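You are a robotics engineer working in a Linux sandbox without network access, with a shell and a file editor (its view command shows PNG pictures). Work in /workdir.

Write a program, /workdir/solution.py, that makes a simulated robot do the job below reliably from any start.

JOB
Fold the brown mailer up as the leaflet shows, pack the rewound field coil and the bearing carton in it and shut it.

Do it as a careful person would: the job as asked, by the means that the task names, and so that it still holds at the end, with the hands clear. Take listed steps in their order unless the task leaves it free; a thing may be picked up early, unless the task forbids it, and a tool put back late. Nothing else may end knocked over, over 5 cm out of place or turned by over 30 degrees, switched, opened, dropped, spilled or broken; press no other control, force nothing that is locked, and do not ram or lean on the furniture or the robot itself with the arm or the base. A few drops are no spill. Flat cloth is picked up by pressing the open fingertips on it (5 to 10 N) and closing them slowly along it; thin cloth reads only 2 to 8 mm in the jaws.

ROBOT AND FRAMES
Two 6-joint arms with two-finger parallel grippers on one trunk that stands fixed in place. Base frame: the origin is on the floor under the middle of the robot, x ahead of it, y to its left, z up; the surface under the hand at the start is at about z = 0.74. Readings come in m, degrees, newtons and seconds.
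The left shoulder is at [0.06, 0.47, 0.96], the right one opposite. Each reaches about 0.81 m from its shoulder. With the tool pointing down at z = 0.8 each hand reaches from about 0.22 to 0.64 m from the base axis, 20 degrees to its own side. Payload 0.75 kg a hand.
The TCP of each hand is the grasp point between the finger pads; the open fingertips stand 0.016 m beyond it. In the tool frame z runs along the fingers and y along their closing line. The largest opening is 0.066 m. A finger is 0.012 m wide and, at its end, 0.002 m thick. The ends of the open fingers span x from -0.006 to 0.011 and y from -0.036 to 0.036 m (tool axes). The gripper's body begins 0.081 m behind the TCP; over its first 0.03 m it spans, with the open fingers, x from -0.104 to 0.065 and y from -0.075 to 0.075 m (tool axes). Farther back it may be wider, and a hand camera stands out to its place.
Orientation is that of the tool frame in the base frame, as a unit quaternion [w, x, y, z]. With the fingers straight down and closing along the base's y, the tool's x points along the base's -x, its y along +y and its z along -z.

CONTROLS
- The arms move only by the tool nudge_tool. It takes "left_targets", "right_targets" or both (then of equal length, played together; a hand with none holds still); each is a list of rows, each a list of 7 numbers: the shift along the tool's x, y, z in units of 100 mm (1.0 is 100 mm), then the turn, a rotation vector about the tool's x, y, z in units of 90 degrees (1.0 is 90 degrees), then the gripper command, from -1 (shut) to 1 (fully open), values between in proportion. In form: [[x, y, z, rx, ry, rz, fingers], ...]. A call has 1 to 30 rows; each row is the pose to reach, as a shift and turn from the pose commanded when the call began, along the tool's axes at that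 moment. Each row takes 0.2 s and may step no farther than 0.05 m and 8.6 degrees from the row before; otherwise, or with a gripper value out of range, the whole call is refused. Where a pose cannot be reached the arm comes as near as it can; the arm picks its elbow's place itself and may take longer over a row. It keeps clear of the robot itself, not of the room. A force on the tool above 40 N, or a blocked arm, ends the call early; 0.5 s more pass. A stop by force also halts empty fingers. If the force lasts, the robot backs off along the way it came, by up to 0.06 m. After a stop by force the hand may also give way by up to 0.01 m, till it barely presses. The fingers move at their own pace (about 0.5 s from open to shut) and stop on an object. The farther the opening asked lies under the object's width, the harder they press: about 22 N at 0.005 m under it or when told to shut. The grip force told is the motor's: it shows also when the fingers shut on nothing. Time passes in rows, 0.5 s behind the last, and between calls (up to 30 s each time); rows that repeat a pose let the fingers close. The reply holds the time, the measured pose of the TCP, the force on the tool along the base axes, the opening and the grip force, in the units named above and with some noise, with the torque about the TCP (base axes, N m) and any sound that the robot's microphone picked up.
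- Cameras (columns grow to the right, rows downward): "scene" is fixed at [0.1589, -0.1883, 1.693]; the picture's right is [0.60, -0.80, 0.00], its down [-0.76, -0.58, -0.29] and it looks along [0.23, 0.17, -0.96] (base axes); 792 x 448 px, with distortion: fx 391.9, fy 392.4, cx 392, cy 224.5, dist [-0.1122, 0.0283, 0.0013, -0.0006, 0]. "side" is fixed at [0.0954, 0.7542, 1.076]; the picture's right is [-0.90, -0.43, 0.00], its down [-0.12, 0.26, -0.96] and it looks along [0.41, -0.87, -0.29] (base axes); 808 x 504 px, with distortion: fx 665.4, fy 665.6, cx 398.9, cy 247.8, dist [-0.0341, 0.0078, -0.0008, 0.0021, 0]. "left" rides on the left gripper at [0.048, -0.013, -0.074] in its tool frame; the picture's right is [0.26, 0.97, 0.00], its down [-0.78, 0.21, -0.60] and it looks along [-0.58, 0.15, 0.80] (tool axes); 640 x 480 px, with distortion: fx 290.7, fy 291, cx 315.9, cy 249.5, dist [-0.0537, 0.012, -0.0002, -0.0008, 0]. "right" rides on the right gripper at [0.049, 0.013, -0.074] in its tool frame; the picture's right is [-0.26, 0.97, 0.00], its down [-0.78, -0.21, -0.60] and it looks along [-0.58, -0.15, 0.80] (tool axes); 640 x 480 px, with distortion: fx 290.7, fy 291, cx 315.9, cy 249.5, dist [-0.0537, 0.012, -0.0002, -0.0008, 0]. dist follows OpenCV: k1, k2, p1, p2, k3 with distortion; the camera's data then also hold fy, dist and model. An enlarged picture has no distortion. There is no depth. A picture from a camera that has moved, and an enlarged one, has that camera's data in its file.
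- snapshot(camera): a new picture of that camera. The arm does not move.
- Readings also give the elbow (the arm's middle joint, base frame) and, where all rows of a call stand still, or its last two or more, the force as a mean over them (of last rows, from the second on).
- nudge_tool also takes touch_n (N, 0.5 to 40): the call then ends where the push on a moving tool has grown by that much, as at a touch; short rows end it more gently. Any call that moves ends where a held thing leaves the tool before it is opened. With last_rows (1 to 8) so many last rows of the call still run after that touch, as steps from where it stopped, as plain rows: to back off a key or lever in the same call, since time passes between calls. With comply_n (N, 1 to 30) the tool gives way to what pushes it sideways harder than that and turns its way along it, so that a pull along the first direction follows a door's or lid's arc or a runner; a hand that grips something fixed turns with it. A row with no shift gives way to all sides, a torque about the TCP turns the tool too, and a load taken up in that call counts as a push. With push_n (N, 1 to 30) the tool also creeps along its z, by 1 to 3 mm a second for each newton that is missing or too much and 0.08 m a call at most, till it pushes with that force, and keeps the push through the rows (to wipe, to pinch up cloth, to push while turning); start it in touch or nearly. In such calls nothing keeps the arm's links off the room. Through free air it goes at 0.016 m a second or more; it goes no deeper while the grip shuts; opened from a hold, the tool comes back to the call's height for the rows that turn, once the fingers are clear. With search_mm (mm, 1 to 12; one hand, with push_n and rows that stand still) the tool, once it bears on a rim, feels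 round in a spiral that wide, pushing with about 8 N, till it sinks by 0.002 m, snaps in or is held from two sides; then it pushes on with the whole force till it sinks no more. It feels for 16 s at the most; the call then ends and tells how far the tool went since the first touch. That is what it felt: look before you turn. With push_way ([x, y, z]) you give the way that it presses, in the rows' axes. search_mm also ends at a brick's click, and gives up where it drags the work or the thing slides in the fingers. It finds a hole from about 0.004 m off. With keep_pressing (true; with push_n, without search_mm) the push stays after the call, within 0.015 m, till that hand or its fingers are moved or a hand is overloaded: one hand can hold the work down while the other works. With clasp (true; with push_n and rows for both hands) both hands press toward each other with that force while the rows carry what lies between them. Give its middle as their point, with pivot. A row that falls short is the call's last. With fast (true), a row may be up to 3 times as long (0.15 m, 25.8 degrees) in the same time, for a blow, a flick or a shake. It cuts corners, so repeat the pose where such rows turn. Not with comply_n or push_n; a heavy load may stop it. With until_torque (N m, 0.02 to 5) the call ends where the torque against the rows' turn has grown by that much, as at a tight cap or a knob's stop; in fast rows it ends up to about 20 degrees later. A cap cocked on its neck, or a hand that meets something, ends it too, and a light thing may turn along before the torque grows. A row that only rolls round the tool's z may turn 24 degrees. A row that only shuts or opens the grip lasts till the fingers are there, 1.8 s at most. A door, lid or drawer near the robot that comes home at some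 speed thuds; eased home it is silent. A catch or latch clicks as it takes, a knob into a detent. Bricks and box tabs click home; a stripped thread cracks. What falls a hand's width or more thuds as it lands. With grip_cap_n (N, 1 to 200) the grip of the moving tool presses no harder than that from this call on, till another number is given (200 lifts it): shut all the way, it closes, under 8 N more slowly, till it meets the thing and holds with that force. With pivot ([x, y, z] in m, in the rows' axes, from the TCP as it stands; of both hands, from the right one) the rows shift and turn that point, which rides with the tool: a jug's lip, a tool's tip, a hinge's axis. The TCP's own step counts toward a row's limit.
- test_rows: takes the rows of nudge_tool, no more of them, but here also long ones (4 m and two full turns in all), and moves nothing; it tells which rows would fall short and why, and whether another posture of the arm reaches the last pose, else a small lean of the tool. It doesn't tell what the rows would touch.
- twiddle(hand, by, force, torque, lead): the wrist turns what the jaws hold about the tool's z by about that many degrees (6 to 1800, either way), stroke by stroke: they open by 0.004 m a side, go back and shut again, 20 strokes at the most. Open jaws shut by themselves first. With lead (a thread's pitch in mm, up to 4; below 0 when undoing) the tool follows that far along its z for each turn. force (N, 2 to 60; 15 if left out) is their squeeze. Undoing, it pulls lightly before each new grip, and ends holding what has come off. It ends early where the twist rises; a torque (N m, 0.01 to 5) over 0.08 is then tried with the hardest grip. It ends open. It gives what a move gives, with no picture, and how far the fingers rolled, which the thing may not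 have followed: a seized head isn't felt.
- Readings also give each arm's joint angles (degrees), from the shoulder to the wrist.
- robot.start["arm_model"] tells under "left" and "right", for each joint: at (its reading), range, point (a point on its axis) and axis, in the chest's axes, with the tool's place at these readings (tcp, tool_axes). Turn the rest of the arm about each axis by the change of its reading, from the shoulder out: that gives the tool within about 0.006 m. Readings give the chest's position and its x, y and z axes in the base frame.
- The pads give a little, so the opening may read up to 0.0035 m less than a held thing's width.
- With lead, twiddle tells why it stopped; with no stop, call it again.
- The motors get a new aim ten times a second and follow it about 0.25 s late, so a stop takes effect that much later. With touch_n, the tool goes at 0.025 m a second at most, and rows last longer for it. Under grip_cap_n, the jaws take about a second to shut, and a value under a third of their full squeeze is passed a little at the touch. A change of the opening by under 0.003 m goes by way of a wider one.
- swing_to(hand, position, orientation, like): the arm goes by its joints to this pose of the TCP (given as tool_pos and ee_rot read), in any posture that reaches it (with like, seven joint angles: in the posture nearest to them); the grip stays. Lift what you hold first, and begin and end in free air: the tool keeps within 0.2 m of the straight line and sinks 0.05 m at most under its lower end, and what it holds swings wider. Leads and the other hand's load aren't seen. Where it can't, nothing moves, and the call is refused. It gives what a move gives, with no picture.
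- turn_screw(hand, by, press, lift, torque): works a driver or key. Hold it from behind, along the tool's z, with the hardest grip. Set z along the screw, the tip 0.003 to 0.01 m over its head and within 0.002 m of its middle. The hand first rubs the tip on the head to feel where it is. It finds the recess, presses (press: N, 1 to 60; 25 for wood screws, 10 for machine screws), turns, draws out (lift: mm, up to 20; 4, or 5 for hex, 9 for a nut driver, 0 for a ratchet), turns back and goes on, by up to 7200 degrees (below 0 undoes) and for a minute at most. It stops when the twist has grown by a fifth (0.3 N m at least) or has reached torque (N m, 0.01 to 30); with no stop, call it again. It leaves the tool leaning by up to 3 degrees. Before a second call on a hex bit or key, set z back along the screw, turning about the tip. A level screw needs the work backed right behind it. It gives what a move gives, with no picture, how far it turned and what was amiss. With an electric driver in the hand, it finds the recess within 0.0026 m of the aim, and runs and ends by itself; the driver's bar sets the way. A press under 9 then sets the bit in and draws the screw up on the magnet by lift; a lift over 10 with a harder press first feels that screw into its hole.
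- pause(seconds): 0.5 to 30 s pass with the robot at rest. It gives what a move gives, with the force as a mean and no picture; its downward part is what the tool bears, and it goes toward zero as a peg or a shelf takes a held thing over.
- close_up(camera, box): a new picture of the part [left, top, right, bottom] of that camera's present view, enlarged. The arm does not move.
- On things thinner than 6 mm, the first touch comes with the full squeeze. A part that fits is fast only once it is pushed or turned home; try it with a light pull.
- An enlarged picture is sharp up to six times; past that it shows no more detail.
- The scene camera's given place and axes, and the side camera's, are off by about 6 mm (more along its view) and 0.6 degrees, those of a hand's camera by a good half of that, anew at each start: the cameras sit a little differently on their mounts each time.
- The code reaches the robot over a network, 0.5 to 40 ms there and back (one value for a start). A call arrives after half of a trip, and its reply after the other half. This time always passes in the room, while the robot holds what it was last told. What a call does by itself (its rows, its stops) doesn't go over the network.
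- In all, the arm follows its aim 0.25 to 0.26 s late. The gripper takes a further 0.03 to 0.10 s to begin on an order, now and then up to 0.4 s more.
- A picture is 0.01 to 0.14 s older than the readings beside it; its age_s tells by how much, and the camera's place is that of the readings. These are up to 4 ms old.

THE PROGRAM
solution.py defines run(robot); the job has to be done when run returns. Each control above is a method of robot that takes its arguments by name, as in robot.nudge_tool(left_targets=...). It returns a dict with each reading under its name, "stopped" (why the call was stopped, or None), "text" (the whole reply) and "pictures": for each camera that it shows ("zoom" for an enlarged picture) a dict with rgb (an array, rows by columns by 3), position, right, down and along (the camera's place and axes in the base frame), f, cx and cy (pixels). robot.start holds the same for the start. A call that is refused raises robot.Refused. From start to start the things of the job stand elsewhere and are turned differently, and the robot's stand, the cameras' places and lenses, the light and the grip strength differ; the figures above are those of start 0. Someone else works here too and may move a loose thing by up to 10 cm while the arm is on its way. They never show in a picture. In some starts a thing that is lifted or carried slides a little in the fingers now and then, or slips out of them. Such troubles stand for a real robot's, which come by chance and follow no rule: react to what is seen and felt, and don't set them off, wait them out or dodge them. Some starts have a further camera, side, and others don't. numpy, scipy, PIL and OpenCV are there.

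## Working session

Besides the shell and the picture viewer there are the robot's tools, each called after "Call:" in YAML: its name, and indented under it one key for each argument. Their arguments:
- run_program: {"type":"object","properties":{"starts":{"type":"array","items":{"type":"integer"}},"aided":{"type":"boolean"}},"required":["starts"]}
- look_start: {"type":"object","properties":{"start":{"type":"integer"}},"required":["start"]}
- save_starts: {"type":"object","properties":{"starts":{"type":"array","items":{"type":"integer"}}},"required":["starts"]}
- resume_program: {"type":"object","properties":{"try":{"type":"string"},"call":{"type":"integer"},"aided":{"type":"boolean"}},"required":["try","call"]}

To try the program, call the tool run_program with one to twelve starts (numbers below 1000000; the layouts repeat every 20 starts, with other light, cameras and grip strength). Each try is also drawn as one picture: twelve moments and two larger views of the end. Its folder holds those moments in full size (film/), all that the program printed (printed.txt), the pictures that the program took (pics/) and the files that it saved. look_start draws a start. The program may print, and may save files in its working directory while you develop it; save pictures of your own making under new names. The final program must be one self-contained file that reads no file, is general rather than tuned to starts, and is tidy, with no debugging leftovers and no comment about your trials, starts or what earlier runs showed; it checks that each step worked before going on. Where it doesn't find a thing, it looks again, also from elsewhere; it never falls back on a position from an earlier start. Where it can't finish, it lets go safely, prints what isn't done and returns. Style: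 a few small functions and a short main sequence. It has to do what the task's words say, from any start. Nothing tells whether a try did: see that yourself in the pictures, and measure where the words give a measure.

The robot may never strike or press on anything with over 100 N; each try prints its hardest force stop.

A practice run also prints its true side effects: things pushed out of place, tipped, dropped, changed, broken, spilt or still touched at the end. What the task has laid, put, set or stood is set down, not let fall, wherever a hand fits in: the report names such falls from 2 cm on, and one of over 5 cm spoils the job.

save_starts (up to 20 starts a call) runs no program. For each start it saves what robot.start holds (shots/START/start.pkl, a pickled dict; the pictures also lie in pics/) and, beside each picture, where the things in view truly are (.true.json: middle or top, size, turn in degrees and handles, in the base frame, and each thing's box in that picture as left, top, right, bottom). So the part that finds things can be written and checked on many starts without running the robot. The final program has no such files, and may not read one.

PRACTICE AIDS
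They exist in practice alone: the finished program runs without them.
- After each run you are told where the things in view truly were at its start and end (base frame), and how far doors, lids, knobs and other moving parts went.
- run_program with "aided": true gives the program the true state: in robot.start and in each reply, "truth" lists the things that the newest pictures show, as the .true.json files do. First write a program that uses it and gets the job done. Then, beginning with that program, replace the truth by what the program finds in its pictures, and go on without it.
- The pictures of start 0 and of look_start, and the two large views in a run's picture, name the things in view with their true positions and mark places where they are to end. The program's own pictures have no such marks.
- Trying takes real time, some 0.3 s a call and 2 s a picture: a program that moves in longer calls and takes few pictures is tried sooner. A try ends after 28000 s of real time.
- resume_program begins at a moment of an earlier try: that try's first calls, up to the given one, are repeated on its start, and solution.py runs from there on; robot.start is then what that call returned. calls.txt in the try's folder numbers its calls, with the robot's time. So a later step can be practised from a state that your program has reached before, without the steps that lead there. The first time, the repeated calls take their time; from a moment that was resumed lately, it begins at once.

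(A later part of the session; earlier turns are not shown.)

```bash
cd /workdir; ls; wc -l src/*.py; cat src/x_main.py
```

```text
__pycache__
ed.py
kin.py
last.sh
lib.py
mk.py
mont.py
old
pics
rep.py
runs
shots
sim.py
solution.py
src
start0
survey.pkl
tmp
vis0.py
  340 src/a_arm.py
  128 src/b_box.py
  363 src/c_see.py
  400 src/d_ops.py
  168 src/e_close.py
  101 src/x_main.py
  105 src/y_dev.py
   20 src/z_steps.py
 1625 total


# ---------------------------------------------------------------- the job

def copper(view):
    return (view.brown > .17) & (view.yellow > .2 * view.brown)


def blue(view):
    return view.brown + view.yellow < -.12


def contents():
    return [Thing("rewound field coil", (62, 46, 17), 16, copper), Thing("bearing carton", (50, 50, 17), 0, blue)]


def raise_front(rig, box):
    (fold_front if box.folds["front"] > 6 else start_front)(rig, box)


def raise_back(rig, box):
    (fold_back if box.folds["back"] > 40 else start_back)(rig, box)


def close_side(rig, box, arm, holder):
    (fold_side if box.fold(arm, "outer") > 25 else start_side)(rig, box, arm, holder)


def steps(rig, box):
    """The leaflet's steps: what is to be done, the test that it is, and the move with its arguments."""
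    def past(angle, *parts):
        return lambda: all(box.folds[part] > angle for part in parts)

    def packed(thing):
        return lambda: box.holds(thing)
    sides = rig.arms, rig.arms[::-1]
    return [("fold the front wall up", past(70, "front"), raise_front),
            ("fold the back wall up", past(74, "back"), raise_back),
            *[(f"fold the {arm.name} ears in", past(78, arm.name + " front ear", arm.name + " back ear"), fold_ears, arm, holder)
              for arm, holder in sides],
            *[(f"roll the {arm.name} wall in", past(80, arm.name + " outer"), close_side, arm, holder)
              for arm, holder in sides],
            *[(f"pack the {thing.name}", packed(thing), pack, thing) for thing in box.things],
            ("fold the tuck", past(45, "tuck"), crease_tuck, rig.right, rig.left),
            *[(f"fold the {arm.name} wing", past(82, arm.name + " wing"), fold_wing, arm, holder) for arm, holder in sides],
            ("shut the lid", past(85, "lid"), shut_lid)]


def attempt(rig, box, move, *arguments):
    """Make a move and look at what came of it."""
    try:
        move(rig, box, *arguments)
    except Trouble:
        withdraw(rig)
    look(rig, box)


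def settle(rig, box, slack):
    """Bring the mailer to where both hands can reach all of it."""
    flat = box.folds["front"] < 60
    heading = -40 if flat else 0 if box.folds["back"] > 70 else -2
    for _ in range(7):
        off = np.r_[(box.origin - station(box, heading))[:2], box.heading - heading]
        if (abs(off) < np.array([9, 18, 4.5]) * slack).all() or box.folds["lid"] > 20:
            return
        attempt(rig, box, drag if flat else slide, heading)


def see_to(rig, box, name, done, move, *arguments):
    """Try a step till it is seen to be done."""
    for slack in (1, 1, .6, .6, .6, .6):
        if done():
            return
        settle(rig, box, slack)
        attempt(rig, box, move, *arguments)
    if not done():
        raise Trouble(f"could not {name}")


def get_bearings(rig, box):
    for _ in range(3):
        try:
            if calibrate(rig, box):
                retire(rig, *rig.arms)
                return look(rig, box)
        except Trouble:
            withdraw(rig)
    raise Trouble("the flat mailer is not to be seen")


def run(robot):
    rig, box = Rig(robot), Mailer((340, 40, TABLE), 0, contents())
    to_do = steps(rig, box)
    try:
        get_bearings(rig, box)
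        while to_do:
            see_to(rig, box, *to_do[0])
            del to_do[0]
    except Trouble as trouble:
        withdraw(rig)
        print(f"Given up: {trouble}. Not done: {', '.join(name for name, *_ in to_do)}.")
```

```bash
cd /workdir; cat src/a_arm.py src/b_box.py
```

```text
"""Fold the brown mailer, pack the field coil and the bearing carton in it, and shut it.

Lengths are in mm. The mailer's frame has its origin under the middle of the floor panel, u toward
the lid, v to the left and z up. Moves are written for the left hand and mirrored for the right.
"""
from collections import namedtuple
from contextlib import suppress
from functools import cached_property

import cv2
import numpy as np
from scipy.ndimage import map_coordinates
from scipy.optimize import least_squares
from scipy.spatial.transform import Rotation

rad = np.radians
X, Y, Z = np.eye(3)


class Trouble(Exception):
    """A step that could not be done."""


def turn(vector):
    return cv2.Rodrigues(np.array(vector, float))[0]


def rotvec(matrix):
    return Rotation.from_matrix(matrix).as_rotvec()


def about(axis, degrees):
    return turn(np.multiply(axis, rad(degrees)))


def cos(degrees):
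    return np.cos(rad(degrees))


def sin(degrees):
    return np.sin(rad(degrees))


# ---------------------------------------------------------------- arms

UPPER_ARM, FOREARM, HAND = np.array([59.55, 0, 300]), 300, 199.8
LIMITS = rad([[-175, -104, 18, -175, -105, -175], [175, 70, 178, 175, 126, 175]])
STIFFNESS = 1000 * np.array([43, 265, 227, 10.4, 60, 10.4])
TIP = np.array([2.5, 0, 15.6])
OPEN = 66
TABLE = 740
MIDDLE = np.array([350, 0, 850])

# A tool's place and axes, the jaws' opening, and the force and torque that the tool is to exert there.
Pose = namedtuple("Pose", "place axes grip load", defaults=[np.zeros(6)])


def chain(side, q):
    """The tool's place and axes, and each joint's place and axis."""
    shoulder = np.array([60, 470 * side, 960])
    waist = turn(Z * q[0])
    upper = waist @ turn(Y * q[1])
    fore = upper @ turn(Y * q[2])
    rolled = fore @ turn(Z * q[3])
    tool = rolled @ turn(Y * q[4]) @ turn(Z * q[5])
    elbow = shoulder + upper @ UPPER_ARM
    wrist = elbow + fore[:, 2] * FOREARM
    places = np.array([shoulder, shoulder, elbow, wrist, wrist, wrist])
    axes = np.array([Z, waist[:, 1], waist[:, 1], fore[:, 2], rolled[:, 1], tool[:, 2]])
    return wrist + tool[:, 2] * HAND, tool, places, axes


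def forward(side, q):
    return chain(side, q)[:2]


def jacobian(side, q):
    p, _, places, axes = chain(side, q)
    return np.vstack([np.cross(axes, p - places).T, axes.T])


def inverse(side, p, R, near):
    """The joint angles for a pose; of the wrist's two postures, the one nearer to `near`."""
    w = p - R[:, 2] * HAND - [60, 470 * side, 960]
    upper, kink = np.linalg.norm(UPPER_ARM), np.arctan2(UPPER_ARM[0], UPPER_ARM[2])
    bend = np.arccos(np.clip((w @ w - upper ** 2 - FOREARM ** 2) / (2 * upper * FOREARM), -1, 1))
    waist = np.arctan2(w[1], w[0])
    lift = np.arctan2(np.hypot(*w[:2]), w[2]) - np.arctan2(FOREARM * np.sin(bend), upper + FOREARM * np.cos(bend))
    W = (turn(Z * waist) @ turn(Y * (lift + bend))).T @ R
    postures = [np.array([waist, lift - kink, bend + kink, np.arctan2(s * W[1, 2], s * W[0, 2]),
                          s * np.arccos(np.clip(W[2, 2], -1, 1)), np.arctan2(s * W[2, 1], -s * W[2, 0])]) for s in (1, -1)]
    for q in postures:
        q[5] += 2 * np.pi * np.round((near[5] - q[5]) / (2 * np.pi))
    return min(postures, key=lambda q: np.linalg.norm(q - near))


def gap(a, b):
    """Shift and turn that lead from pose b to pose a."""
    return np.r_[a[0] - b[0], rotvec(a[1] @ b[1].T)]


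class Arm:
    """One arm, with its errors of build and a running estimate of how its soft joints trail their commands.

    The errors are the joints' zeros (6 numbers), the stand's shift (3) and tilt (2), and the
    camera's shift (3) and turn (3). The estimate holds the error of the remembered command (6 numbers), each joint's friction
    band (6) and steady lag (6), and what the arm's weight adds to lag (3) and band (2).
    """

    def __init__(self, name, reply):
        self.name, self.side = name, 1 if name == "left" else -1
        self.errors, self.way, self.grip, self.fingers = np.zeros(17), np.zeros(6), OPEN, 0
        self.state = np.r_[np.zeros(6), rad([.15, .7, .45, .25, .2, .2]), np.zeros(11)]
        self.doubt = np.diag(rad([0] * 6 + [.06, .2, .15, .1, .1, .1, .05, .2, .15, .05, .1, .05,
                                            .5, .3, .2, .2, .2]) ** 2)
        self.read(reply)
        self.restart()

    def read(self, reply):
        q = rad(np.delete(reply[self.name + "_joint angles"], 2)) * [self.side * -1, 1, 1, self.side * -1, 1, self.side * -1]
        told = (1000 * np.array(reply[self.name + "_tool_pos"]),
                Rotation.from_quat(np.roll(reply[self.name + "_ee_rot"], -1)).as_matrix())
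        weight = np.array([10] * 3 + [1000] * 3)
        self.q = q + np.linalg.lstsq(np.vstack([jacobian(self.side, q) * weight[:, None], 2000 * np.eye(6)]),
                                     np.r_[gap(told, forward(self.side, q)) * weight, np.zeros(6)], rcond=None)[0]
        self.opening = 1000 * reply[self.name + "_opening"]

    def restart(self):
        """Take up from where the arm stands, as the robot does after a stop."""
        self.goal, self.sent, self.load = self.q.copy(), forward(self.side, self.q), np.zeros(6)
        self.shift(np.zeros(3))

    def shift(self, miss):
        """Put a miss down to the remembered command, which is in doubt from then on."""
        self.sent = self.sent[0] + miss, self.sent[1]
        self.doubt[:6], self.doubt[:, :6] = 0, 0
        self.doubt[:6, :6] = np.diag([4] * 3 + [.01] * 3) ** 2

    def lag_terms(self, q, way):
        p, R, places, axes = chain(self.side, q)
        lever = -np.cross(axes, p - 120 * R[:, 2] - places)[:, 2] / [1, 500, 300, 1, 80, 1]
        weight = np.zeros((6, 5))
        weight[[1, 2, 4], [0, 1, 2]] = lever[[1, 2, 4]]
        weight[[1, 2], [3, 4]] = way[1:3] * (1 - abs(lever[1:3]))
        return np.hstack([-np.diag(way), np.eye(6), weight])

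    def command(self, q, way, load):
        """Joint command under which the arm comes to q and exerts this load there."""
        return q - self.lag_terms(q, way) @ self.state[6:] + jacobian(self.side, q).T @ load / STIFFNESS

    def learn(self, before):
        """Kalman update from a stop in free air."""
        moved = ((abs(self.q - before) > rad(.1)) | ((self.goal - self.q) * self.way > 0)) & (self.way != 0)
        here, J = forward(self.side, self.q), jacobian(self.side, self.q)
        carry = np.eye(6)
        carry[:3, 3:] = np.cross(here[0] - MIDDLE, np.eye(3))
        H = np.hstack([carry, J @ self.lag_terms(self.q, self.way)])
        noise = J * (rad([.05, .12, .1, .12, .1, .12]) * np.where(moved, 1, 8)) ** 2 @ J.T
        self.doubt += np.diag(rad([0] * 6 + [.005] * 6 + [.01, .03, .03, .02, .02, .02] + [0] * 5) ** 2)
        gain = self.doubt @ H.T @ np.linalg.inv(H @ self.doubt @ H.T + noise + np.diag([.2] * 3 + [.001] * 3) ** 2)
        self.state += gain @ (gap(here, self.sent) - H @ self.state)
        self.doubt -= gain @ H @ self.doubt
        fix = carry @ self.state[:6]
        self.sent = self.sent[0] + fix[:3], turn(fix[3:]) @ self.sent[1]
        self.state[:6] = 0

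    def stand(self):
        shoulder, tilt = np.array([60, 470 * self.side, 960]), turn(np.r_[self.errors[9:11], 0])
        return shoulder + self.errors[6:9] - tilt @ shoulder, tilt

    def tool(self, q):
        """Where the tool truly is at these joint readings."""
        (shift, tilt), (p, R) = self.stand(), forward(self.side, q + self.errors[:6])
        return shift + tilt @ p, tilt @ R

    def joints(self, pose, near):
        """The joint readings for a pose; where a joint would pass its limit, the hand leans a little instead."""
        shift, tilt = self.stand()
        q = inverse(self.side, tilt.T @ (pose[0] - shift), tilt.T @ pose[1], near) - self.errors[:6]
        for _ in range(4):
            over = q - np.clip(q, *LIMITS)
            if not over.any():
                break
            rows = np.vstack([np.diag([1] * 3 + [20] * 3) @ jacobian(self.side, q), np.diag(1e4 * (over != 0))])
            q -= np.linalg.lstsq(rows, np.r_[np.zeros(6), 1e4 * over], rcond=None)[0]
        miss = gap(self.tool(q), pose)
        if np.linalg.norm(miss[:3]) > 5 or np.linalg.norm(miss[3:]) > rad(12):
            raise Trouble(f"a place is out of the {self.name} arm's reach")
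        return q

    def actual(self):
        return Pose(*self.tool(self.q), self.grip, self.load)

    def aim(self):
        return Pose(*self.tool(self.goal), self.grip, self.load)

    def line(self, poses, step):
        """Joint rows along straight lines through the poses."""
        rows, q, (p0, R0, _, f0) = [], self.goal, self.aim()
        for p, R, g, f in poses:
            w = rotvec(R0.T @ R)
            n = max(1, int(np.ceil(max(np.linalg.norm(p - p0) / step, np.linalg.norm(w) / rad(7.5)) - .01)))
            for t in np.arange(1, n + 1) / n:
                q = self.joints((p0 + (p - p0) * t, R0 @ turn(w * t)), q)
                rows.append((q, g, f0 + (f - f0) * t))
            p0, R0, f0 = p, R, f
        return rows


class Rig:
    """Both arms: turns lists of poses into calls of the robot."""

    def __init__(self, robot):
        self.robot, self.reply, self.clicks, self.trail = robot, robot.start, 0, []
        self.arms = self.left, self.right = Arm("left", robot.start), Arm("right", robot.start)

    def take(self, reply):
        self.reply, self.clicks = reply, self.clicks + str(reply.get("heard")).count("click")
        for arm in self.arms:
            arm.read(reply)
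            if reply["stopped"]:
                arm.restart()

    def nudge(self, **arguments):
        try:
            self.take(self.robot.nudge_tool(**arguments))
        except self.robot.Refused as refusal:
            for arm in self.arms:
                arm.restart()
            raise Trouble(str(refusal)) from refusal

    def send(self, plans, **options):
        """Play rows of (command, goal, way, grip, load), cut up into the steps that the robot takes."""
        rows, last = [], {arm: inverse(arm.side, *arm.sent, arm.goal) for arm in plans}
        for k in range(max(map(len, plans.values()))):
            row = {arm: plan[min(k, len(plan) - 1)] for arm, plan in plans.items()}
            steps = [gap(forward(arm.side, row[arm][0]), forward(arm.side, last[arm])) for arm in plans]
            n = max(1, *(int(np.ceil(max(np.linalg.norm(s[:3]) / 46, np.linalg.norm(s[3:]) / rad(8.1)))) for s in steps))
            rows += [{arm: (last[arm] + (row[arm][0] - last[arm]) * j / n, *row[arm][1:]) for arm in plans}
                     for j in range(1, n + 1)]
            last = {arm: row[arm][0] for arm in plans}
        for first in range(0, len(rows), 30):
            targets = {arm.name + "_targets": [] for arm in plans}
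            for arm in plans:
                p0, R0 = arm.sent
                for row in rows[first:first + 30]:
                    command, arm.goal, arm.way, arm.grip, arm.load = row[arm]
                    p, R = arm.sent = forward(arm.side, command)
                    targets[arm.name + "_targets"].append(
                        np.r_[R0.T @ (p - p0) / 100, rotvec(R0.T @ R) / rad(90), np.clip(2 * arm.grip / OPEN - 1, -1, 1)].tolist())
            self.nudge(**targets, **options)
            played = rows[first:first + 30]
            why = next((key for key in self.reply if "out of reach" in key), self.reply["stopped"])
            if why:
                played = played[:np.argmin([sum(np.linalg.norm(row[arm][1] - arm.q) for arm in plans) for row in played])]
            self.trail.append({arm: [(row[arm][1], row[arm][3]) for row in played] for arm in plans})
            if why:
                for arm in () if self.reply["stopped"] else plans:
                    arm.restart()
                if "left the tool" not in why:
                    raise Trouble(why)
                return self.send({arm: [row[arm] for row in rows[first + len(played):]] for arm in plans}, **options)

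    def play(self, paths, rest=False, free=False, **options):
        """Follow joint rows. rest: end with the joints' friction unloaded; free: the path ends in
        free air, where lag can be learned."""
        plans = {}
        for arm, rows in paths.items():
            way, mark, plans[arm] = arm.way, arm.q, []
            for q, grip, load in rows + rows[-1:] * free:
                moves = abs(q - mark) > rad(.04)
                way, mark = np.where(moves, np.sign(q - mark), way), np.where(moves, q, mark)
                plans[arm].append((arm.command(q, way, load), q, way, grip, load))
            if rest:
                plans[arm].append((arm.command(q, 0 * way, load), q, 0 * way, grip, load))
        before = {arm: arm.q for arm in paths}
        self.send(plans, **options)
        for arm in paths:
            if free:
                arm.learn(before[arm])
            elif np.linalg.norm(arm.actual().place - arm.aim().place) > 24:
                raise Trouble(f"something is in the {arm.name} hand's way")

    def move(self, arm, *poses, step=40, **options):
        self.play({arm: arm.line(poses, step)}, **options)

    def swing(self, targets, flipped=()):
        """Go through free air by the joints, both arms at once if both are given. The arms named
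        in `flipped` end with the wrist bent upward."""
        paths = {}
        for arm, pose in targets.items():
            q = arm.joints(pose, np.eye(6)[4] * (-999 if arm in flipped else 999))
            steps = jacobian(arm.side, (q + arm.goal) / 2) @ (q - arm.goal)
            n = 1 + int(max(np.linalg.norm(steps[:3]) / 42, np.linalg.norm(steps[3:]) / rad(7.4)))
            share = np.tile(np.arange(1, n + 1)[:, None] / n, 6)
            if q[4] * arm.goal[4] < 0:  # the forearm must not roll while the wrist passes through straight
                before, at, after = np.sort(np.clip((rad([-16, 0, 16]) - arm.goal[4]) / (q - arm.goal)[4], .01, .99))
                share[:, 3] = np.interp(share[:, 3], [0, before, after, 1], [0, at, at, 1])
            paths[arm] = [(arm.goal + (q - arm.goal) * row, pose.grip, pose.load) for row in share]
        self.play(paths, free=True, grip_cap_n=200)

    def reach(self, arm, *poses, within=.8, step=40):
        """Move through free air and trim the last pose until the arm truly stands there."""
        self.move(arm, *poses, step=step, free=True)
        for _ in range(3):
            if np.linalg.norm(arm.actual()[0] - poses[-1][0]) < within:
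                break
            self.move(arm, poses[-1], free=True)

    def steer(self, paths, step=6, most=14):
        """Move against the card's springs, and add to the commands till the hands are as low as they should be."""
        added = dict.fromkeys(paths, 0)
        for _ in range(5):
            self.play({arm: arm.line(poses, step) for arm, poses in paths.items()})
            high = {arm: (arm.actual().place - poses[-1].place)[2] for arm, poses in paths.items()}
            if max(map(abs, high.values())) < 2:
                return
            for arm in paths:
                added[arm] += high[arm]
                arm.shift(high[arm] * Z)
            if max(added.values()) > most:
                raise Trouble("something is in the hand's way")
            paths = {arm: poses[-1:] for arm, poses in paths.items()}

    def press(self, arm, load):
        """Exert another load where the arm stands."""
        self.send({arm: [(arm.command(arm.goal, np.zeros(6), load), arm.goal, np.zeros(6), arm.grip, load)]})

    def jaws(self, arm, opening, **options):
        """Move the fingers alone, and wait till they stand."""
        self.trail.append({arm: [(arm.goal, arm.grip)] * 4})
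        for _ in range(4):
            before = arm.opening
            self.nudge(**{arm.name + "_targets": [[0] * 6 + [2 * opening / OPEN - 1]] * 2}, **options)
            arm.grip = opening
            if abs(arm.opening - before) < .5 or abs(arm.opening - opening) < 1:
                break

    def wait(self, seconds):
        self.take(self.robot.pause(seconds=seconds))


# ---------------------------------------------------------------- the mailer

CARD = 3
EAR = [(59.6, 90), (118, 90), (116, 116.7), (101, 142), (63.5, 142), (59.6, 139)]
WING = [(123, 82), (222.5, 82), (203.5, 136), (169, 136), (153, 125), (138, 112), (128.5, 99.5), (124.5, 90)]
TUCK = [(228.6, 77.5), (266, 77.5), (274, 76), (280.4, 71.5), (284.9, 65), (286.5, 57)]
INNER = [(54, 163.1), (51, 224.2), (40, 224.2), (39, 226.5), (19, 226.5), (18, 224.2)]
NOTCH = [(-119.5, 11), (-114, 9.6), (-108.6, 0), (-114, -9.6), (-119.5, -11)]


def band(u0, u1, v0, v1):
    return [(u0, v0), (u1, v0), (u1, v1), (u0, v1)]


def die_cut():
    """Each panel's parent, a point on its crease, the crease's axis and its outline on the flat blank."""
    panels = {"floor": (None, (0, 0), X, band(-56.5, 56.5, -93.3, 93.3)),
              "front": ("floor", (-56.5, 0), Y, band(-119.5, -56.5, -90, 90) + NOTCH),
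              "back": ("floor", (56.5, 0), -Y, band(56.5, 119.5, -90, 90)),
              "lid": ("back", (119.5, 0), -Y, band(119.5, 228.6, -82, 82)),
              "tuck": ("lid", (228.6, 0), -Y, [(u, -v) for u, v in TUCK] + TUCK[::-1])}
    for name, s in ("left ", 1), ("right ", -1):
        for part, parent, v, outline in (
                ("front ear", "front", 90, [(-u, v) for u, v in EAR[::-1]]), ("back ear", "back", 90, EAR),
                ("wing", "lid", 82, WING), ("outer", "floor", 93.3, band(-58, 58, 93.3, 156.3)),
                ("top", name + "outer", 156.3, band(-54, 54, 156.3, 163.1)),
                ("inner", name + "top", 163.1, INNER + [(-u, v) for u, v in INNER[::-1]])):
            panels[name + part] = parent, (0, s * v), s * X, [(a, s * b) for a, b in outline[::s]]
    return panels


PANELS = die_cut()


def unfold(folds, R=np.eye(3), p=np.zeros(3)):
    """For each panel, the turn and shift that carry it from the flat blank to its place."""
    frames = {None: (R, p)}
    for name, (parent, point, axis, _) in PANELS.items():
        R, p = frames[parent]
        folded = R @ about(axis, folds[name])
        frames[name] = folded, p + (R - folded) @ (*point, CARD / 2)
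    return frames


class Thing:
    """A thing to be packed: a block with rounded corners, that can be taken from two sides or four."""

    def __init__(self, name, size, rounding, colour):
        self.name, self.size, self.rounding, self.colour = name, size, rounding, colour
        self.place, self.yaw, self.sides = None, 0, 4 if size[0] == size[1] else 2

    def corners(self):
        if self.place is None:
            return np.zeros((0, 3))
        bearing = np.arange(0, 360, 22.5) + 11.25
        out = np.c_[cos(bearing), sin(bearing), 0 * bearing]
        ring = np.sign(out) * (np.divide(self.size, 2) - self.rounding) + out * self.rounding
        return self.place + np.vstack([ring, ring + self.size[2] * Z]) @ about(Z, self.yaw).T


class Mailer:
    """Where the mailer lies and how far each crease is folded (degrees)."""

    def __init__(self, origin, heading, things=()):
        self.origin, self.heading, self.folds = np.array(origin, float), heading, dict.fromkeys(PANELS, 0.)
        self.expected, self.matches, self.things = {}, {}, list(things)

    def expect(self, arm=None, **folds):
        """Note how the creases should stand after a move; those that come in pairs are on the arm's side."""
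        self.expected |= {part if part in PANELS else f"{arm.name} {part.replace('_', ' ')}": angle for part, angle in folds.items()}

    def exposed(self):
        """The flaps that are up from the table and not yet covered."""
        ears = [f"{side} {wall} ear" for side in ("left", "right") for wall in ("front", "back")
                if self.folds[wall] > 60 and self.folds[side + " outer"] < 25]
        if self.folds["back"] < 60:
            return ears
        return ears + (["tuck", "left wing", "right wing"] if self.folds["lid"] < 60 else ["lid"])

    def holds(self, thing):
        return thing.place is not None and (abs(about(Z, -self.heading) @ (thing.place - self.origin))[:2] < [45, 70]).all()

    @property
    def state(self):
        return np.r_[self.origin[:2], self.heading, list(self.folds.values())[1:]]

    @state.setter
    def state(self, x):
        self.origin, self.heading, self.folds = np.r_[x[:2], TABLE], x[2], dict(zip(PANELS, [0, *x[3:]]))

    def frames(self):
        return unfold(self.folds, about(Z, self.heading), self.origin)

    def fold(self, arm, part):
        return self.folds[part if part in PANELS else f"{arm.name} {part}"]

    def local(self, arm, shift):
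        """A shift in the base frame, as it is given for the left side."""
        return about(Z, -self.heading) @ shift * [1, arm.side, 1]

    def spot(self, arm, point, folds):
        """Where a point of the flat blank comes under these folds, and which way the card faces there.

        The point lies on the last panel named, and is given for the left side."""
        names = [part if part in PANELS else "left " + part for part in folds]
        present = {name: self.folds[name.replace("left", arm.name)] for name in PANELS}
        R, p = unfold(present | dict(zip(names, folds.values())))[names[-1]]
        return R @ point + p, R[:, 2]

    def tipped(self, pose, point, axis, angle):
        """Where a hand that holds the mailer goes when the mailer is turned about a line."""
        M = about(Z, self.heading)
        centre, R = self.origin + M @ point, about(M @ axis / np.linalg.norm(axis), angle)
        return pose._replace(place=centre + R @ (pose.place - centre), axes=R @ pose.axes)

    def pose(self, arm, place, roll, lean=0, pitch=0, grip=0, finger=0, force=(0, 0, 0), skew=0, yaw=0):
        """The pose that puts a fingertip at a place given for the left side.

        The hand, pointing down, has its camera at the bearing `roll` from u; then it leans
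        toward its own side and pitches toward the robot. finger: 1 or -1 along the left
        tool's y, or 0 for midway between both.
        """
        s, M = arm.side, about(Z, self.heading)
        R = M @ about(Z, s * yaw) @ about(Y, -pitch) @ about(X, -s * lean) @ about(Z, s * roll) @ np.diag([1, -1, -1]) @ about(Y, skew)
        tip, force = R @ (TIP + Y * s * finger * grip / 2), M @ np.multiply(force, [1, s, 1])
        return Pose(self.origin + M @ np.multiply(place, [1, s, 1]) - tip, R, grip, np.r_[force, np.cross(tip, force)])
```

```bash
cd /workdir; cat src/c_see.py
```

```text
# ---------------------------------------------------------------- seeing

NAMES = list(PANELS)


def chart():
    """A map of the flat blank that holds each panel's number plus one, 1 mm a pixel."""
    labels = np.zeros((601, 601), "u1")
    for k, (*_, outline) in enumerate(PANELS.values()):
        cv2.fillPoly(labels, [np.int32(16 * (np.array(outline)[:, ::-1] + 300))], k + 1, shift=4)
    return labels


CHART = chart()


def panel_at(points):
    cells = np.clip(np.rint(points[..., :2] + 300), 0, 600).astype(int)
    return CHART[cells[..., 0], cells[..., 1]].astype(int) - 1


def rims():
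    """Points along all outlines: their panel, place and outward direction, and the crease that they lie on (0: none)."""
    found = []
    for k, (parent, *_, outline) in enumerate(PANELS.values()):
        corners = np.c_[outline, np.full(len(outline), CARD / 2)]
        for a, b in zip(corners, np.roll(corners, -1, 0)):
            length = np.linalg.norm(b - a)
            out = np.cross(b - a, Z) / length
            for along in np.linspace(0, 1, int(length / 4) + 2)[1:-1]:
                point = a + (b - a) * along
                beyond = panel_at(point + 1.2 * out)
                hinged = beyond >= 0 and (NAMES[beyond] == parent or PANELS[NAMES[beyond]][0] == NAMES[k])
                found.append((k, point, out, max(k, beyond) if hinged else 0))
    return map(np.array, zip(*found))


RIM_PANEL, RIM, RIM_OUT, RIM_CREASE = rims()
CORNER_PANEL, CORNER = map(np.array, zip(*[(k, (*corner, CARD / 2)) for k, name in enumerate(NAMES) for corner in PANELS[name][3]]))
CUTS = np.flatnonzero(np.diff(CORNER_PANEL)) + 1


def unit(vectors):
    return vectors / (np.linalg.norm(vectors, axis=-1, keepdims=True) + 1e-9)


def stacked(box):
    return [np.array(part) for part in zip(*list(box.frames().values())[1:])]


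def carried(frames, panels, points):
    return np.einsum("nij,nj->ni", frames[0][panels], points) + frames[1][panels]


def first_hit(frames, eye, points, own):
    """How far along the way from the eye to each point another panel than its own is met (1: at the point)."""
    start, way, panel = (eye - frames[1])[:, None] @ frames[0], (points - eye) @ frames[0], np.arange(len(NAMES))[:, None]
    share = (CARD * (start[..., 2] > CARD / 2) - start[..., 2]) / (way[..., 2] + 1e-9)
    met = (panel_at(start + share[..., None] * way) == panel) & (share > 0) & (own != panel)
    return np.where(met, share, np.inf).min(0)


def lens(arm):
    """A hand camera's place and axes in the tool's frame."""
    return np.array([48.5, -12.9 * arm.side, -73.5]), about(Z, 90 - 14.85 * arm.side) @ about(X, -36.6)


class View:
    """A hand camera's picture, and where the camera was."""

    def __init__(self, picture, arm):
        red, green, blue = np.moveaxis(cv2.GaussianBlur(picture["rgb"].astype("f4"), (0, 0), .6), 2, 0)
        total = red + green + blue + 30
        self.picture, self.arm, self.light, self.glare = picture, arm, np.log(total), red > 249
        self.brown, self.yellow = (red - green) / total, (green - blue) / total
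        dark = (total < .5 * np.percentile(total, 75)) & (self.brown < .05)
        self.dark = cv2.morphologyEx(dark.astype("f4"), cv2.MORPH_OPEN, np.ones((5, 5)))
        self.clear = 1 - cv2.dilate(np.maximum(self.dark, arm.fingers), np.ones((7, 7)))
        u, _, v = np.linalg.svd(np.c_[picture["right"], picture["down"], picture["along"]])
        tool = u @ v @ lens(arm)[1].T
        self.q = inverse(arm.side, 1000 * np.array(picture["position"]) - tool @ lens(arm)[0], tool, arm.q)
        self.place, self.axes = self.camera()

    def camera(self):
        """Where a hand's camera truly was, as far as the arm's errors are known."""
        (p, R), (place, axes), errors = self.arm.tool(self.q), lens(self.arm), self.arm.errors
        return p + R @ (place + errors[11:14]), R @ turn(errors[14:]) @ axes

    def pixels(self, points):
        c, seen = self.picture, (points - self.place) @ self.axes
        x, y = np.moveaxis(seen[..., :2] / np.maximum(seen[..., 2:], 1), -1, 0)
        k1, k2, p1, p2, k3 = c.get("dist", np.zeros(5))
        r = np.minimum(x * x + y * y, 3)
        gain = 1 + k1 * r + k2 * r ** 2 + k3 * r ** 3
        return np.stack([(x * gain + 2 * p1 * x * y + p2 * (r + 2 * x * x)) * c["f"] + c["cx"],
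                         (y * gain + 2 * p2 * x * y + p1 * (r + 2 * y * y)) * c.get("fy", c["f"]) + c["cy"]], -1)

    def of_table(self, image, percentile=50):
        """What an image holds on the middle of the table."""
        at = self.pixels(np.mgrid[260:600:10, -330:270:10, TABLE:TABLE + 1].reshape(3, -1).T)
        values = sample(image, at)[sample(self.clear, at) > .9]
        return np.percentile(values if len(values) else image, percentile)

    @cached_property
    def card(self):
        """A half-size map: 1 where the picture is browner than the table or its shadows, -1 where it is not, 0 if in doubt."""
        browner = self.brown - self.of_table(self.brown, 12)
        shade = np.clip((self.of_table(self.light) - self.light - .3) / .6, 0, 1)
        card = np.clip((browner - .025 - .025 * shade) / (.008 + .012 * shade), -1, 1) * self.clear * (browner < .15)
        return cv2.resize(np.maximum(card, self.glare - 1.), None, fx=.5, fy=.5, interpolation=cv2.INTER_AREA)

    @cached_property
    def cool(self):
        """A map of what is greyer or bluer than table and card, from 0 to 1."""
        cooler = self.of_table(self.brown + self.yellow, 25) - self.brown - self.yellow
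        return np.float32(np.clip(cooler / .04 - .6, 0, 1) * self.clear)

    def edges(self, box, only=slice(None)):
        """The rim points in sight: their panels, places on the blank, outward directions in the picture,
        and whether they stand against the background."""
        frames, folds = stacked(box), np.array(list(box.folds.values()))
        panels, rim, crease = RIM_PANEL[only], RIM[only], RIM_CREASE[only]
        R, middle = frames[0][panels], carried(frames, panels, rim)
        ray, out = middle - self.place, np.einsum("nij,nj->ni", R, RIM_OUT[only])
        along = np.cross(R[:, :, 2], out)
        across = unit(np.cross(ray, along))
        across *= np.sign((across * out).sum(1))[:, None]
        outermost = CARD / 2 * np.sign((across * R[:, :, 2]).sum(1))[:, None]
        points, far = middle + outermost * R[:, :, 2], np.linalg.norm(ray, axis=1)
        keep = (first_hit(frames, self.place, points, panels) > 1 - 2.5 / far) & ((crease == 0) | (abs(folds[crease]) > 25))
        at, ahead, beyond = self.pixels(np.array([points, points + along, points + across]))
        normal = unit(ahead - at)[:, ::-1] * [1, -1]
        normal *= np.sign((normal * (beyond - at)).sum(1))[:, None]
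        free = np.isinf(first_hit(frames, self.place, points + across * far[:, None] / 100, panels))
        return panels[keep], (rim + outermost * Z)[keep], normal[keep], free[keep]

    def steps(self, at, normal, free, offsets, width):
        """How much the picture looks like the card's edge (0 to 1) at these offsets from each point."""
        inner, outer = (at[:, None] + normal[:, None] * (offsets + side * width)[:, None] for side in (-1, 1))
        browner = (sample(self.brown, inner) - sample(self.brown, outer)) / .03
        lighter = (sample(self.light, inner) - sample(self.light, outer)) / .3
        step = np.where(free[:, None], browner, np.maximum(abs(browner), abs(lighter)))
        return np.clip(step, 0, 1) ** 2 * sample(self.clear, inner) * sample(self.clear, outer)

    def match(self, box):
        """The share of the box's outline in sight that the picture bears out."""
        panels, points, normal, free = self.edges(box)
        at = self.pixels(carried(stacked(box), panels, points))
        return self.steps(at, normal, free, np.zeros(1), 1.5)[free].sum() / (sample(self.clear, at)[free].sum() + 10)


def sample(image, at):
    return map_coordinates(image, [at[..., 1], at[..., 0]], order=1)


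def within(image, outlines):
    """The sum of an image within the outlines, and the area of these."""
    mask = np.zeros(image.shape, "u1")
    for outline in outlines:
        cv2.fillPoly(mask, [np.int32(16 * outline)], 1, shift=4)
    area = cv2.countNonZero(mask)
    return cv2.mean(image, mask)[0] * area, area


def align(views, box, place, spread, reaches):
    """Fit the card's edges to the pictures, searching ever fewer pixels round them.

    place(x) sets the box or the cameras; spread is the doubt in x beforehand. Returns x and its information."""
    x, prior = np.zeros(len(spread)), np.diag(1 / np.square(spread))
    for reach in reaches:
        place(x)
        seen = [[part[edges[3]] for part in edges] for edges in (view.edges(box) for view in views)]
        offsets = np.linspace(-2.5, 2.5, 41) * reach

        def pixels(x):
            place(x)
            frames = stacked(box)
            return [view.pixels(carried(frames, panels, points)) for view, (panels, points, *_) in zip(views, seen)]
        at, normals = pixels(x), np.vstack([edges[2] for edges in seen])
        J = np.array([((np.vstack(pixels(x + dx / 100)) - np.vstack(at)) * normals).sum(1) for dx in np.diag(spread)]).T * 100 / spread
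        steps = np.vstack([view.steps(p, *edges[2:], offsets, max(reach / 4, 1)) for view, p, edges in zip(views, at, seen)])
        change = np.zeros_like(x)
        for _ in range(8):
            belief = steps * np.exp(-((offsets - (J @ change)[:, None]) / reach) ** 2 / 2)
            weight = belief.sum(1) / (belief.sum(1) + 1) / max(reach / 2, 1) ** 2
            information = J.T * weight @ J + prior
            change = np.linalg.solve(information, J.T @ (weight * (belief @ offsets) / (belief.sum(1) + 1e-9)) - prior @ x)
        x = x + change
    place(x)
    return x, information


def search(views, box, span, turns):
    """Move the box to where its outline fits best, within a span (mm) and among these turns."""
    shifts = np.mgrid[-span:span + 1:8, -span:span + 1:8, :1].reshape(3, -1).T
    start, scores = box.heading, np.zeros((len(turns), len(shifts)))
    for row, turned in zip(scores, turns):
        box.heading = start + turned
        for view in views:
            panels, points, normal, free = view.edges(box)
            use = np.flatnonzero(free)[::3]
            at = view.pixels(carried(stacked(box), panels[use], points[use]) + shifts[:, None]).reshape(-1, 2)
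            steps = view.steps(at, np.tile(normal[use], (len(shifts), 1)), np.ones(len(at), bool), np.zeros(1), 7)
            row += steps.reshape(len(shifts), -1).sum(1)
    turned, shift = np.unravel_index(scores.argmax(), scores.shape)
    box.origin, box.heading = box.origin + shifts[shift], start + turns[turned]


def snapshot(rig, arm):
    return View(rig.robot.snapshot(camera=arm.name)["pictures"][arm.name], arm)


# Fingertip places and hand angles that show the flat blank from all sides, about the table's middle.
SURVEY = [(350, 250, 145, 90, 0, 0), (330, 120, 160, 180, 10, 0), (410, 120, 120, 30, 10, 30), (430, 140, 170, 0, 0, -20),
          (460, 140, 170, 300, 70, -15), (380, 210, 150, 270, 75, 45), (325, 120, 150, 210, 70, 15), (350, 250, 145, 90, 0, 0)]
ERRORS = np.r_[rad([2] * 6), [4] * 3, rad([.4] * 2), [4] * 3, rad([.4] * 3)]


def from_blank(view, box):
    M = about(Z, -box.heading)
    place, axes = view.camera()
    return M @ (place - box.origin), M @ axes


def sighting(view, box):
    """Where the camera stood in the blank's frame, and the weight of that; None if the blank is not there."""
    blank, (place, axes) = Mailer(np.zeros(3), 0), from_blank(view, box)

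    def move(x):
        view.place, view.axes = place + x[:3], turn(x[3:]) @ axes
    _, information = align([view], blank, move, np.r_[[10] * 3, rad([4] * 3)], [20, 20, 14, 10, 7, 5, 3, 2, 1.5, 1.5])
    if view.match(blank) > .45:
        doubt = 2 * np.linalg.inv(information) + np.diag(np.r_[[.2] * 3, rad([.05] * 3)] ** 2)
        return view, np.linalg.cholesky(np.linalg.inv(doubt)).T


def adjust(rig, box, sightings):
    """Fit the arms' errors and the blank's place to the sightings; returns how far each is then off."""
    def misses(x):
        rig.left.errors, rig.right.errors, box.origin, box.heading = x[:17], x[17:34], np.r_[x[34:36], TABLE], x[36]
        return np.r_[np.ravel([weight @ gap(from_blank(view, box), (view.place, view.axes)) for view, weight in sightings]),
                     x[:34] / np.tile(ERRORS, 2)]
    start = np.r_[rig.left.errors, rig.right.errors, box.origin[:2], box.heading]
    best = least_squares(misses, start, x_scale=np.r_[ERRORS, ERRORS, 30, 30, 3], loss="soft_l1", f_scale=2, ftol=1e-4).x
    return np.linalg.norm(misses(best)[:-34].reshape(-1, 6), axis=1)


def calibrate(rig, box):
    """Find the flat blank, and learn from it how the arms and their cameras differ from their readings."""
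    sightings, dark, middle = [], {arm: [] for arm in rig.arms}, Mailer((0, 20, TABLE), 0)
    rig.left.errors, rig.right.errors = np.zeros((2, 17))
    for *place, roll, lean, pitch in SURVEY:
        rig.swing({arm: middle.pose(arm, place, roll, lean, pitch, OPEN) for arm in rig.arms}, rig.arms if lean > 35 else ())
        for arm in rig.arms:
            view, guess = snapshot(rig, arm), Mailer(box.origin, box.heading)
            dark[arm].append(view.dark)
            if len(sightings) < 4:
                search([view], guess, *((48, np.arange(-8, 9, 4)) if sightings else (136, np.arange(-60, 61, 4))))
            found = sighting(view, guess)
            if found:
                sightings.append(found)
                box.origin, box.heading = guess.origin, guess.heading
                off = adjust(rig, box, sightings)
    for arm in rig.arms:
        arm.fingers = np.float32(np.mean(dark[arm], 0) > .45)
    return len(sightings) > 12 and np.sort(off)[12] < 6


def climb(score, x, ways, sizes):
    """Step along the ways, by ever smaller sizes, while the score rises; returns the best score and its x."""
    best = score(x)
    for size in sizes:
        for _ in range(6):
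            before = best
            for way in ways:
                for step in size * way, -size * way:
                    while (tried := score(x + step)) > best:
                        best, x = tried, x + step
            if best == before:
                break
    return best, x


def bendings():
    """The ways in which the mailer's state may change: it shifts or turns, a crease bends, or one bends against the next."""
    ways = dict(zip(["x", "y", *NAMES], np.eye(len(NAMES) + 2)))
    return [*ways.values(), *(ways[name] - ways[parent] for name, (parent, *_) in PANELS.items()
                              if parent and parent != "floor" and not name.endswith(("ear", "wing")))]


def shaped(views, box, start):
    """How well the mailer can be made to cover the card in the pictures, starting from this state, and in which state."""
    def score(x):
        box.state = x
        corners = carried(stacked(box), CORNER_PANEL, CORNER)
        if corners[:, 2].min() < TABLE - 8 or x[3:].min() < -32:
            return -np.inf
        covered = sum(within(view.card, np.split(view.pixels(corners) / 2 - .25, CUTS))[0] for view in views)
        return covered - 3 * abs(x - start)[3:].sum()
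    ways = bendings()
    _, x = climb(score, start, [*ways[:2], ways[2] / 4], (48, 16, 4))
    return climb(score, x, ways, (48, 16, 6, 2))


def scan(views, box, flap):
    """Set a flap to the angle at which its edges show best: it may stand in front of other card."""
    def evidence(angle):
        box.folds[flap], total = angle, 0
        for view in views:
            panels, points, normal, free = view.edges(box, RIM_PANEL == NAMES.index(flap))
            at = view.pixels(carried(stacked(box), panels, points))
            total += (view.steps(at, normal, free, np.arange(-1, 2), 1.5).max(1) - .4 * sample(view.clear, at)).sum()
        return total
    present = box.folds[flap]
    _, box.folds[flap] = max((evidence(present) + 12, present), *((evidence(angle), angle) for angle in np.arange(-24, 120, 4.)))


def fitted(views, box, shifts=((0, 0),)):
    """Find the mailer in the pictures: folded as expected, as it was before, or otherwise. Tells whether it is there."""
    before = box.state
    box.folds.update(box.expected)
    starts = [np.r_[state[:2] + shift, state[2:]] for state in [box.state, before][:1 + bool(box.expected)] for shift in shifts]
    _, box.state = max((shaped(views, box, start) for start in starts), key=lambda found: found[0])
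    for side in "left ", "right ":
        if box.folds[side + "outer"] > 78:  # it stays upright only on its tabs, and then hides these creases
            box.folds.update({side + part: 90 for part in ("outer", "top", "inner", "front ear", "back ear")})
    rough = box.state

    def place(change):
        box.state = rough + change
    align(views, box, place, np.r_[3, 3, [2] * (len(rough) - 2)], [3, 2, 1.5, 1.5])
    for flap in box.exposed():
        scan(views, box, flap)
    matches = [view.match(box) for view in views]
    box.matches = {view.arm.name: match for view, match in zip(views[:2], matches)}
    found = np.mean(matches) > .55 and min(matches) > .35
    if not found:
        box.state = before
    return found


def located(views, thing):
    """Find a thing by its colour, size and shape, near its last place first; its place is None if it is not in the pictures."""
    grid = np.moveaxis(np.mgrid[150:740:4, -430:330:4, TABLE + 14:TABLE + 15][..., 0], 0, -1)
    coloured = [np.float32(thing.colour(view) * (1 - view.arm.fingers)) for view in views]
    masks = [np.maximum(own, view.cool / 3) for view, own in zip(views, coloured)]
    own, cool = (sum(sample(image, view.pixels(grid)) for image, view in zip(images, views))
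                 for images in (coloured, [view.cool for view in views]))
    votes = cv2.blur(own, (13, 13)) ** 2 / (cv2.blur(own + cool, (31, 31)) + .02)
    if thing.place is not None:
        votes /= 1 + np.sum((grid - thing.place) ** 2, -1) / 80 ** 2

    def covered(x, images):
        thing.place, thing.yaw = np.r_[x[:2], TABLE], x[2]
        return np.array([within(image, [cv2.convexHull(np.float32(view.pixels(thing.corners())))]) for image, view in zip(images, views)])
    starts = [np.r_[grid.reshape(-1, 3)[votes.argmax(), :2], yaw] for yaw in (0, 60, 120)]
    _, x = max((climb(lambda x: covered(x, masks)[:, 0].sum(), start, np.diag([1, 1, 3]), (6, 2, .5)) for start in starts),
               key=lambda found: found[0])
    if max(filled / (area + 100) for filled, area in covered(x, coloured)) < .16:
        thing.place = None
    return thing.place is not None
```

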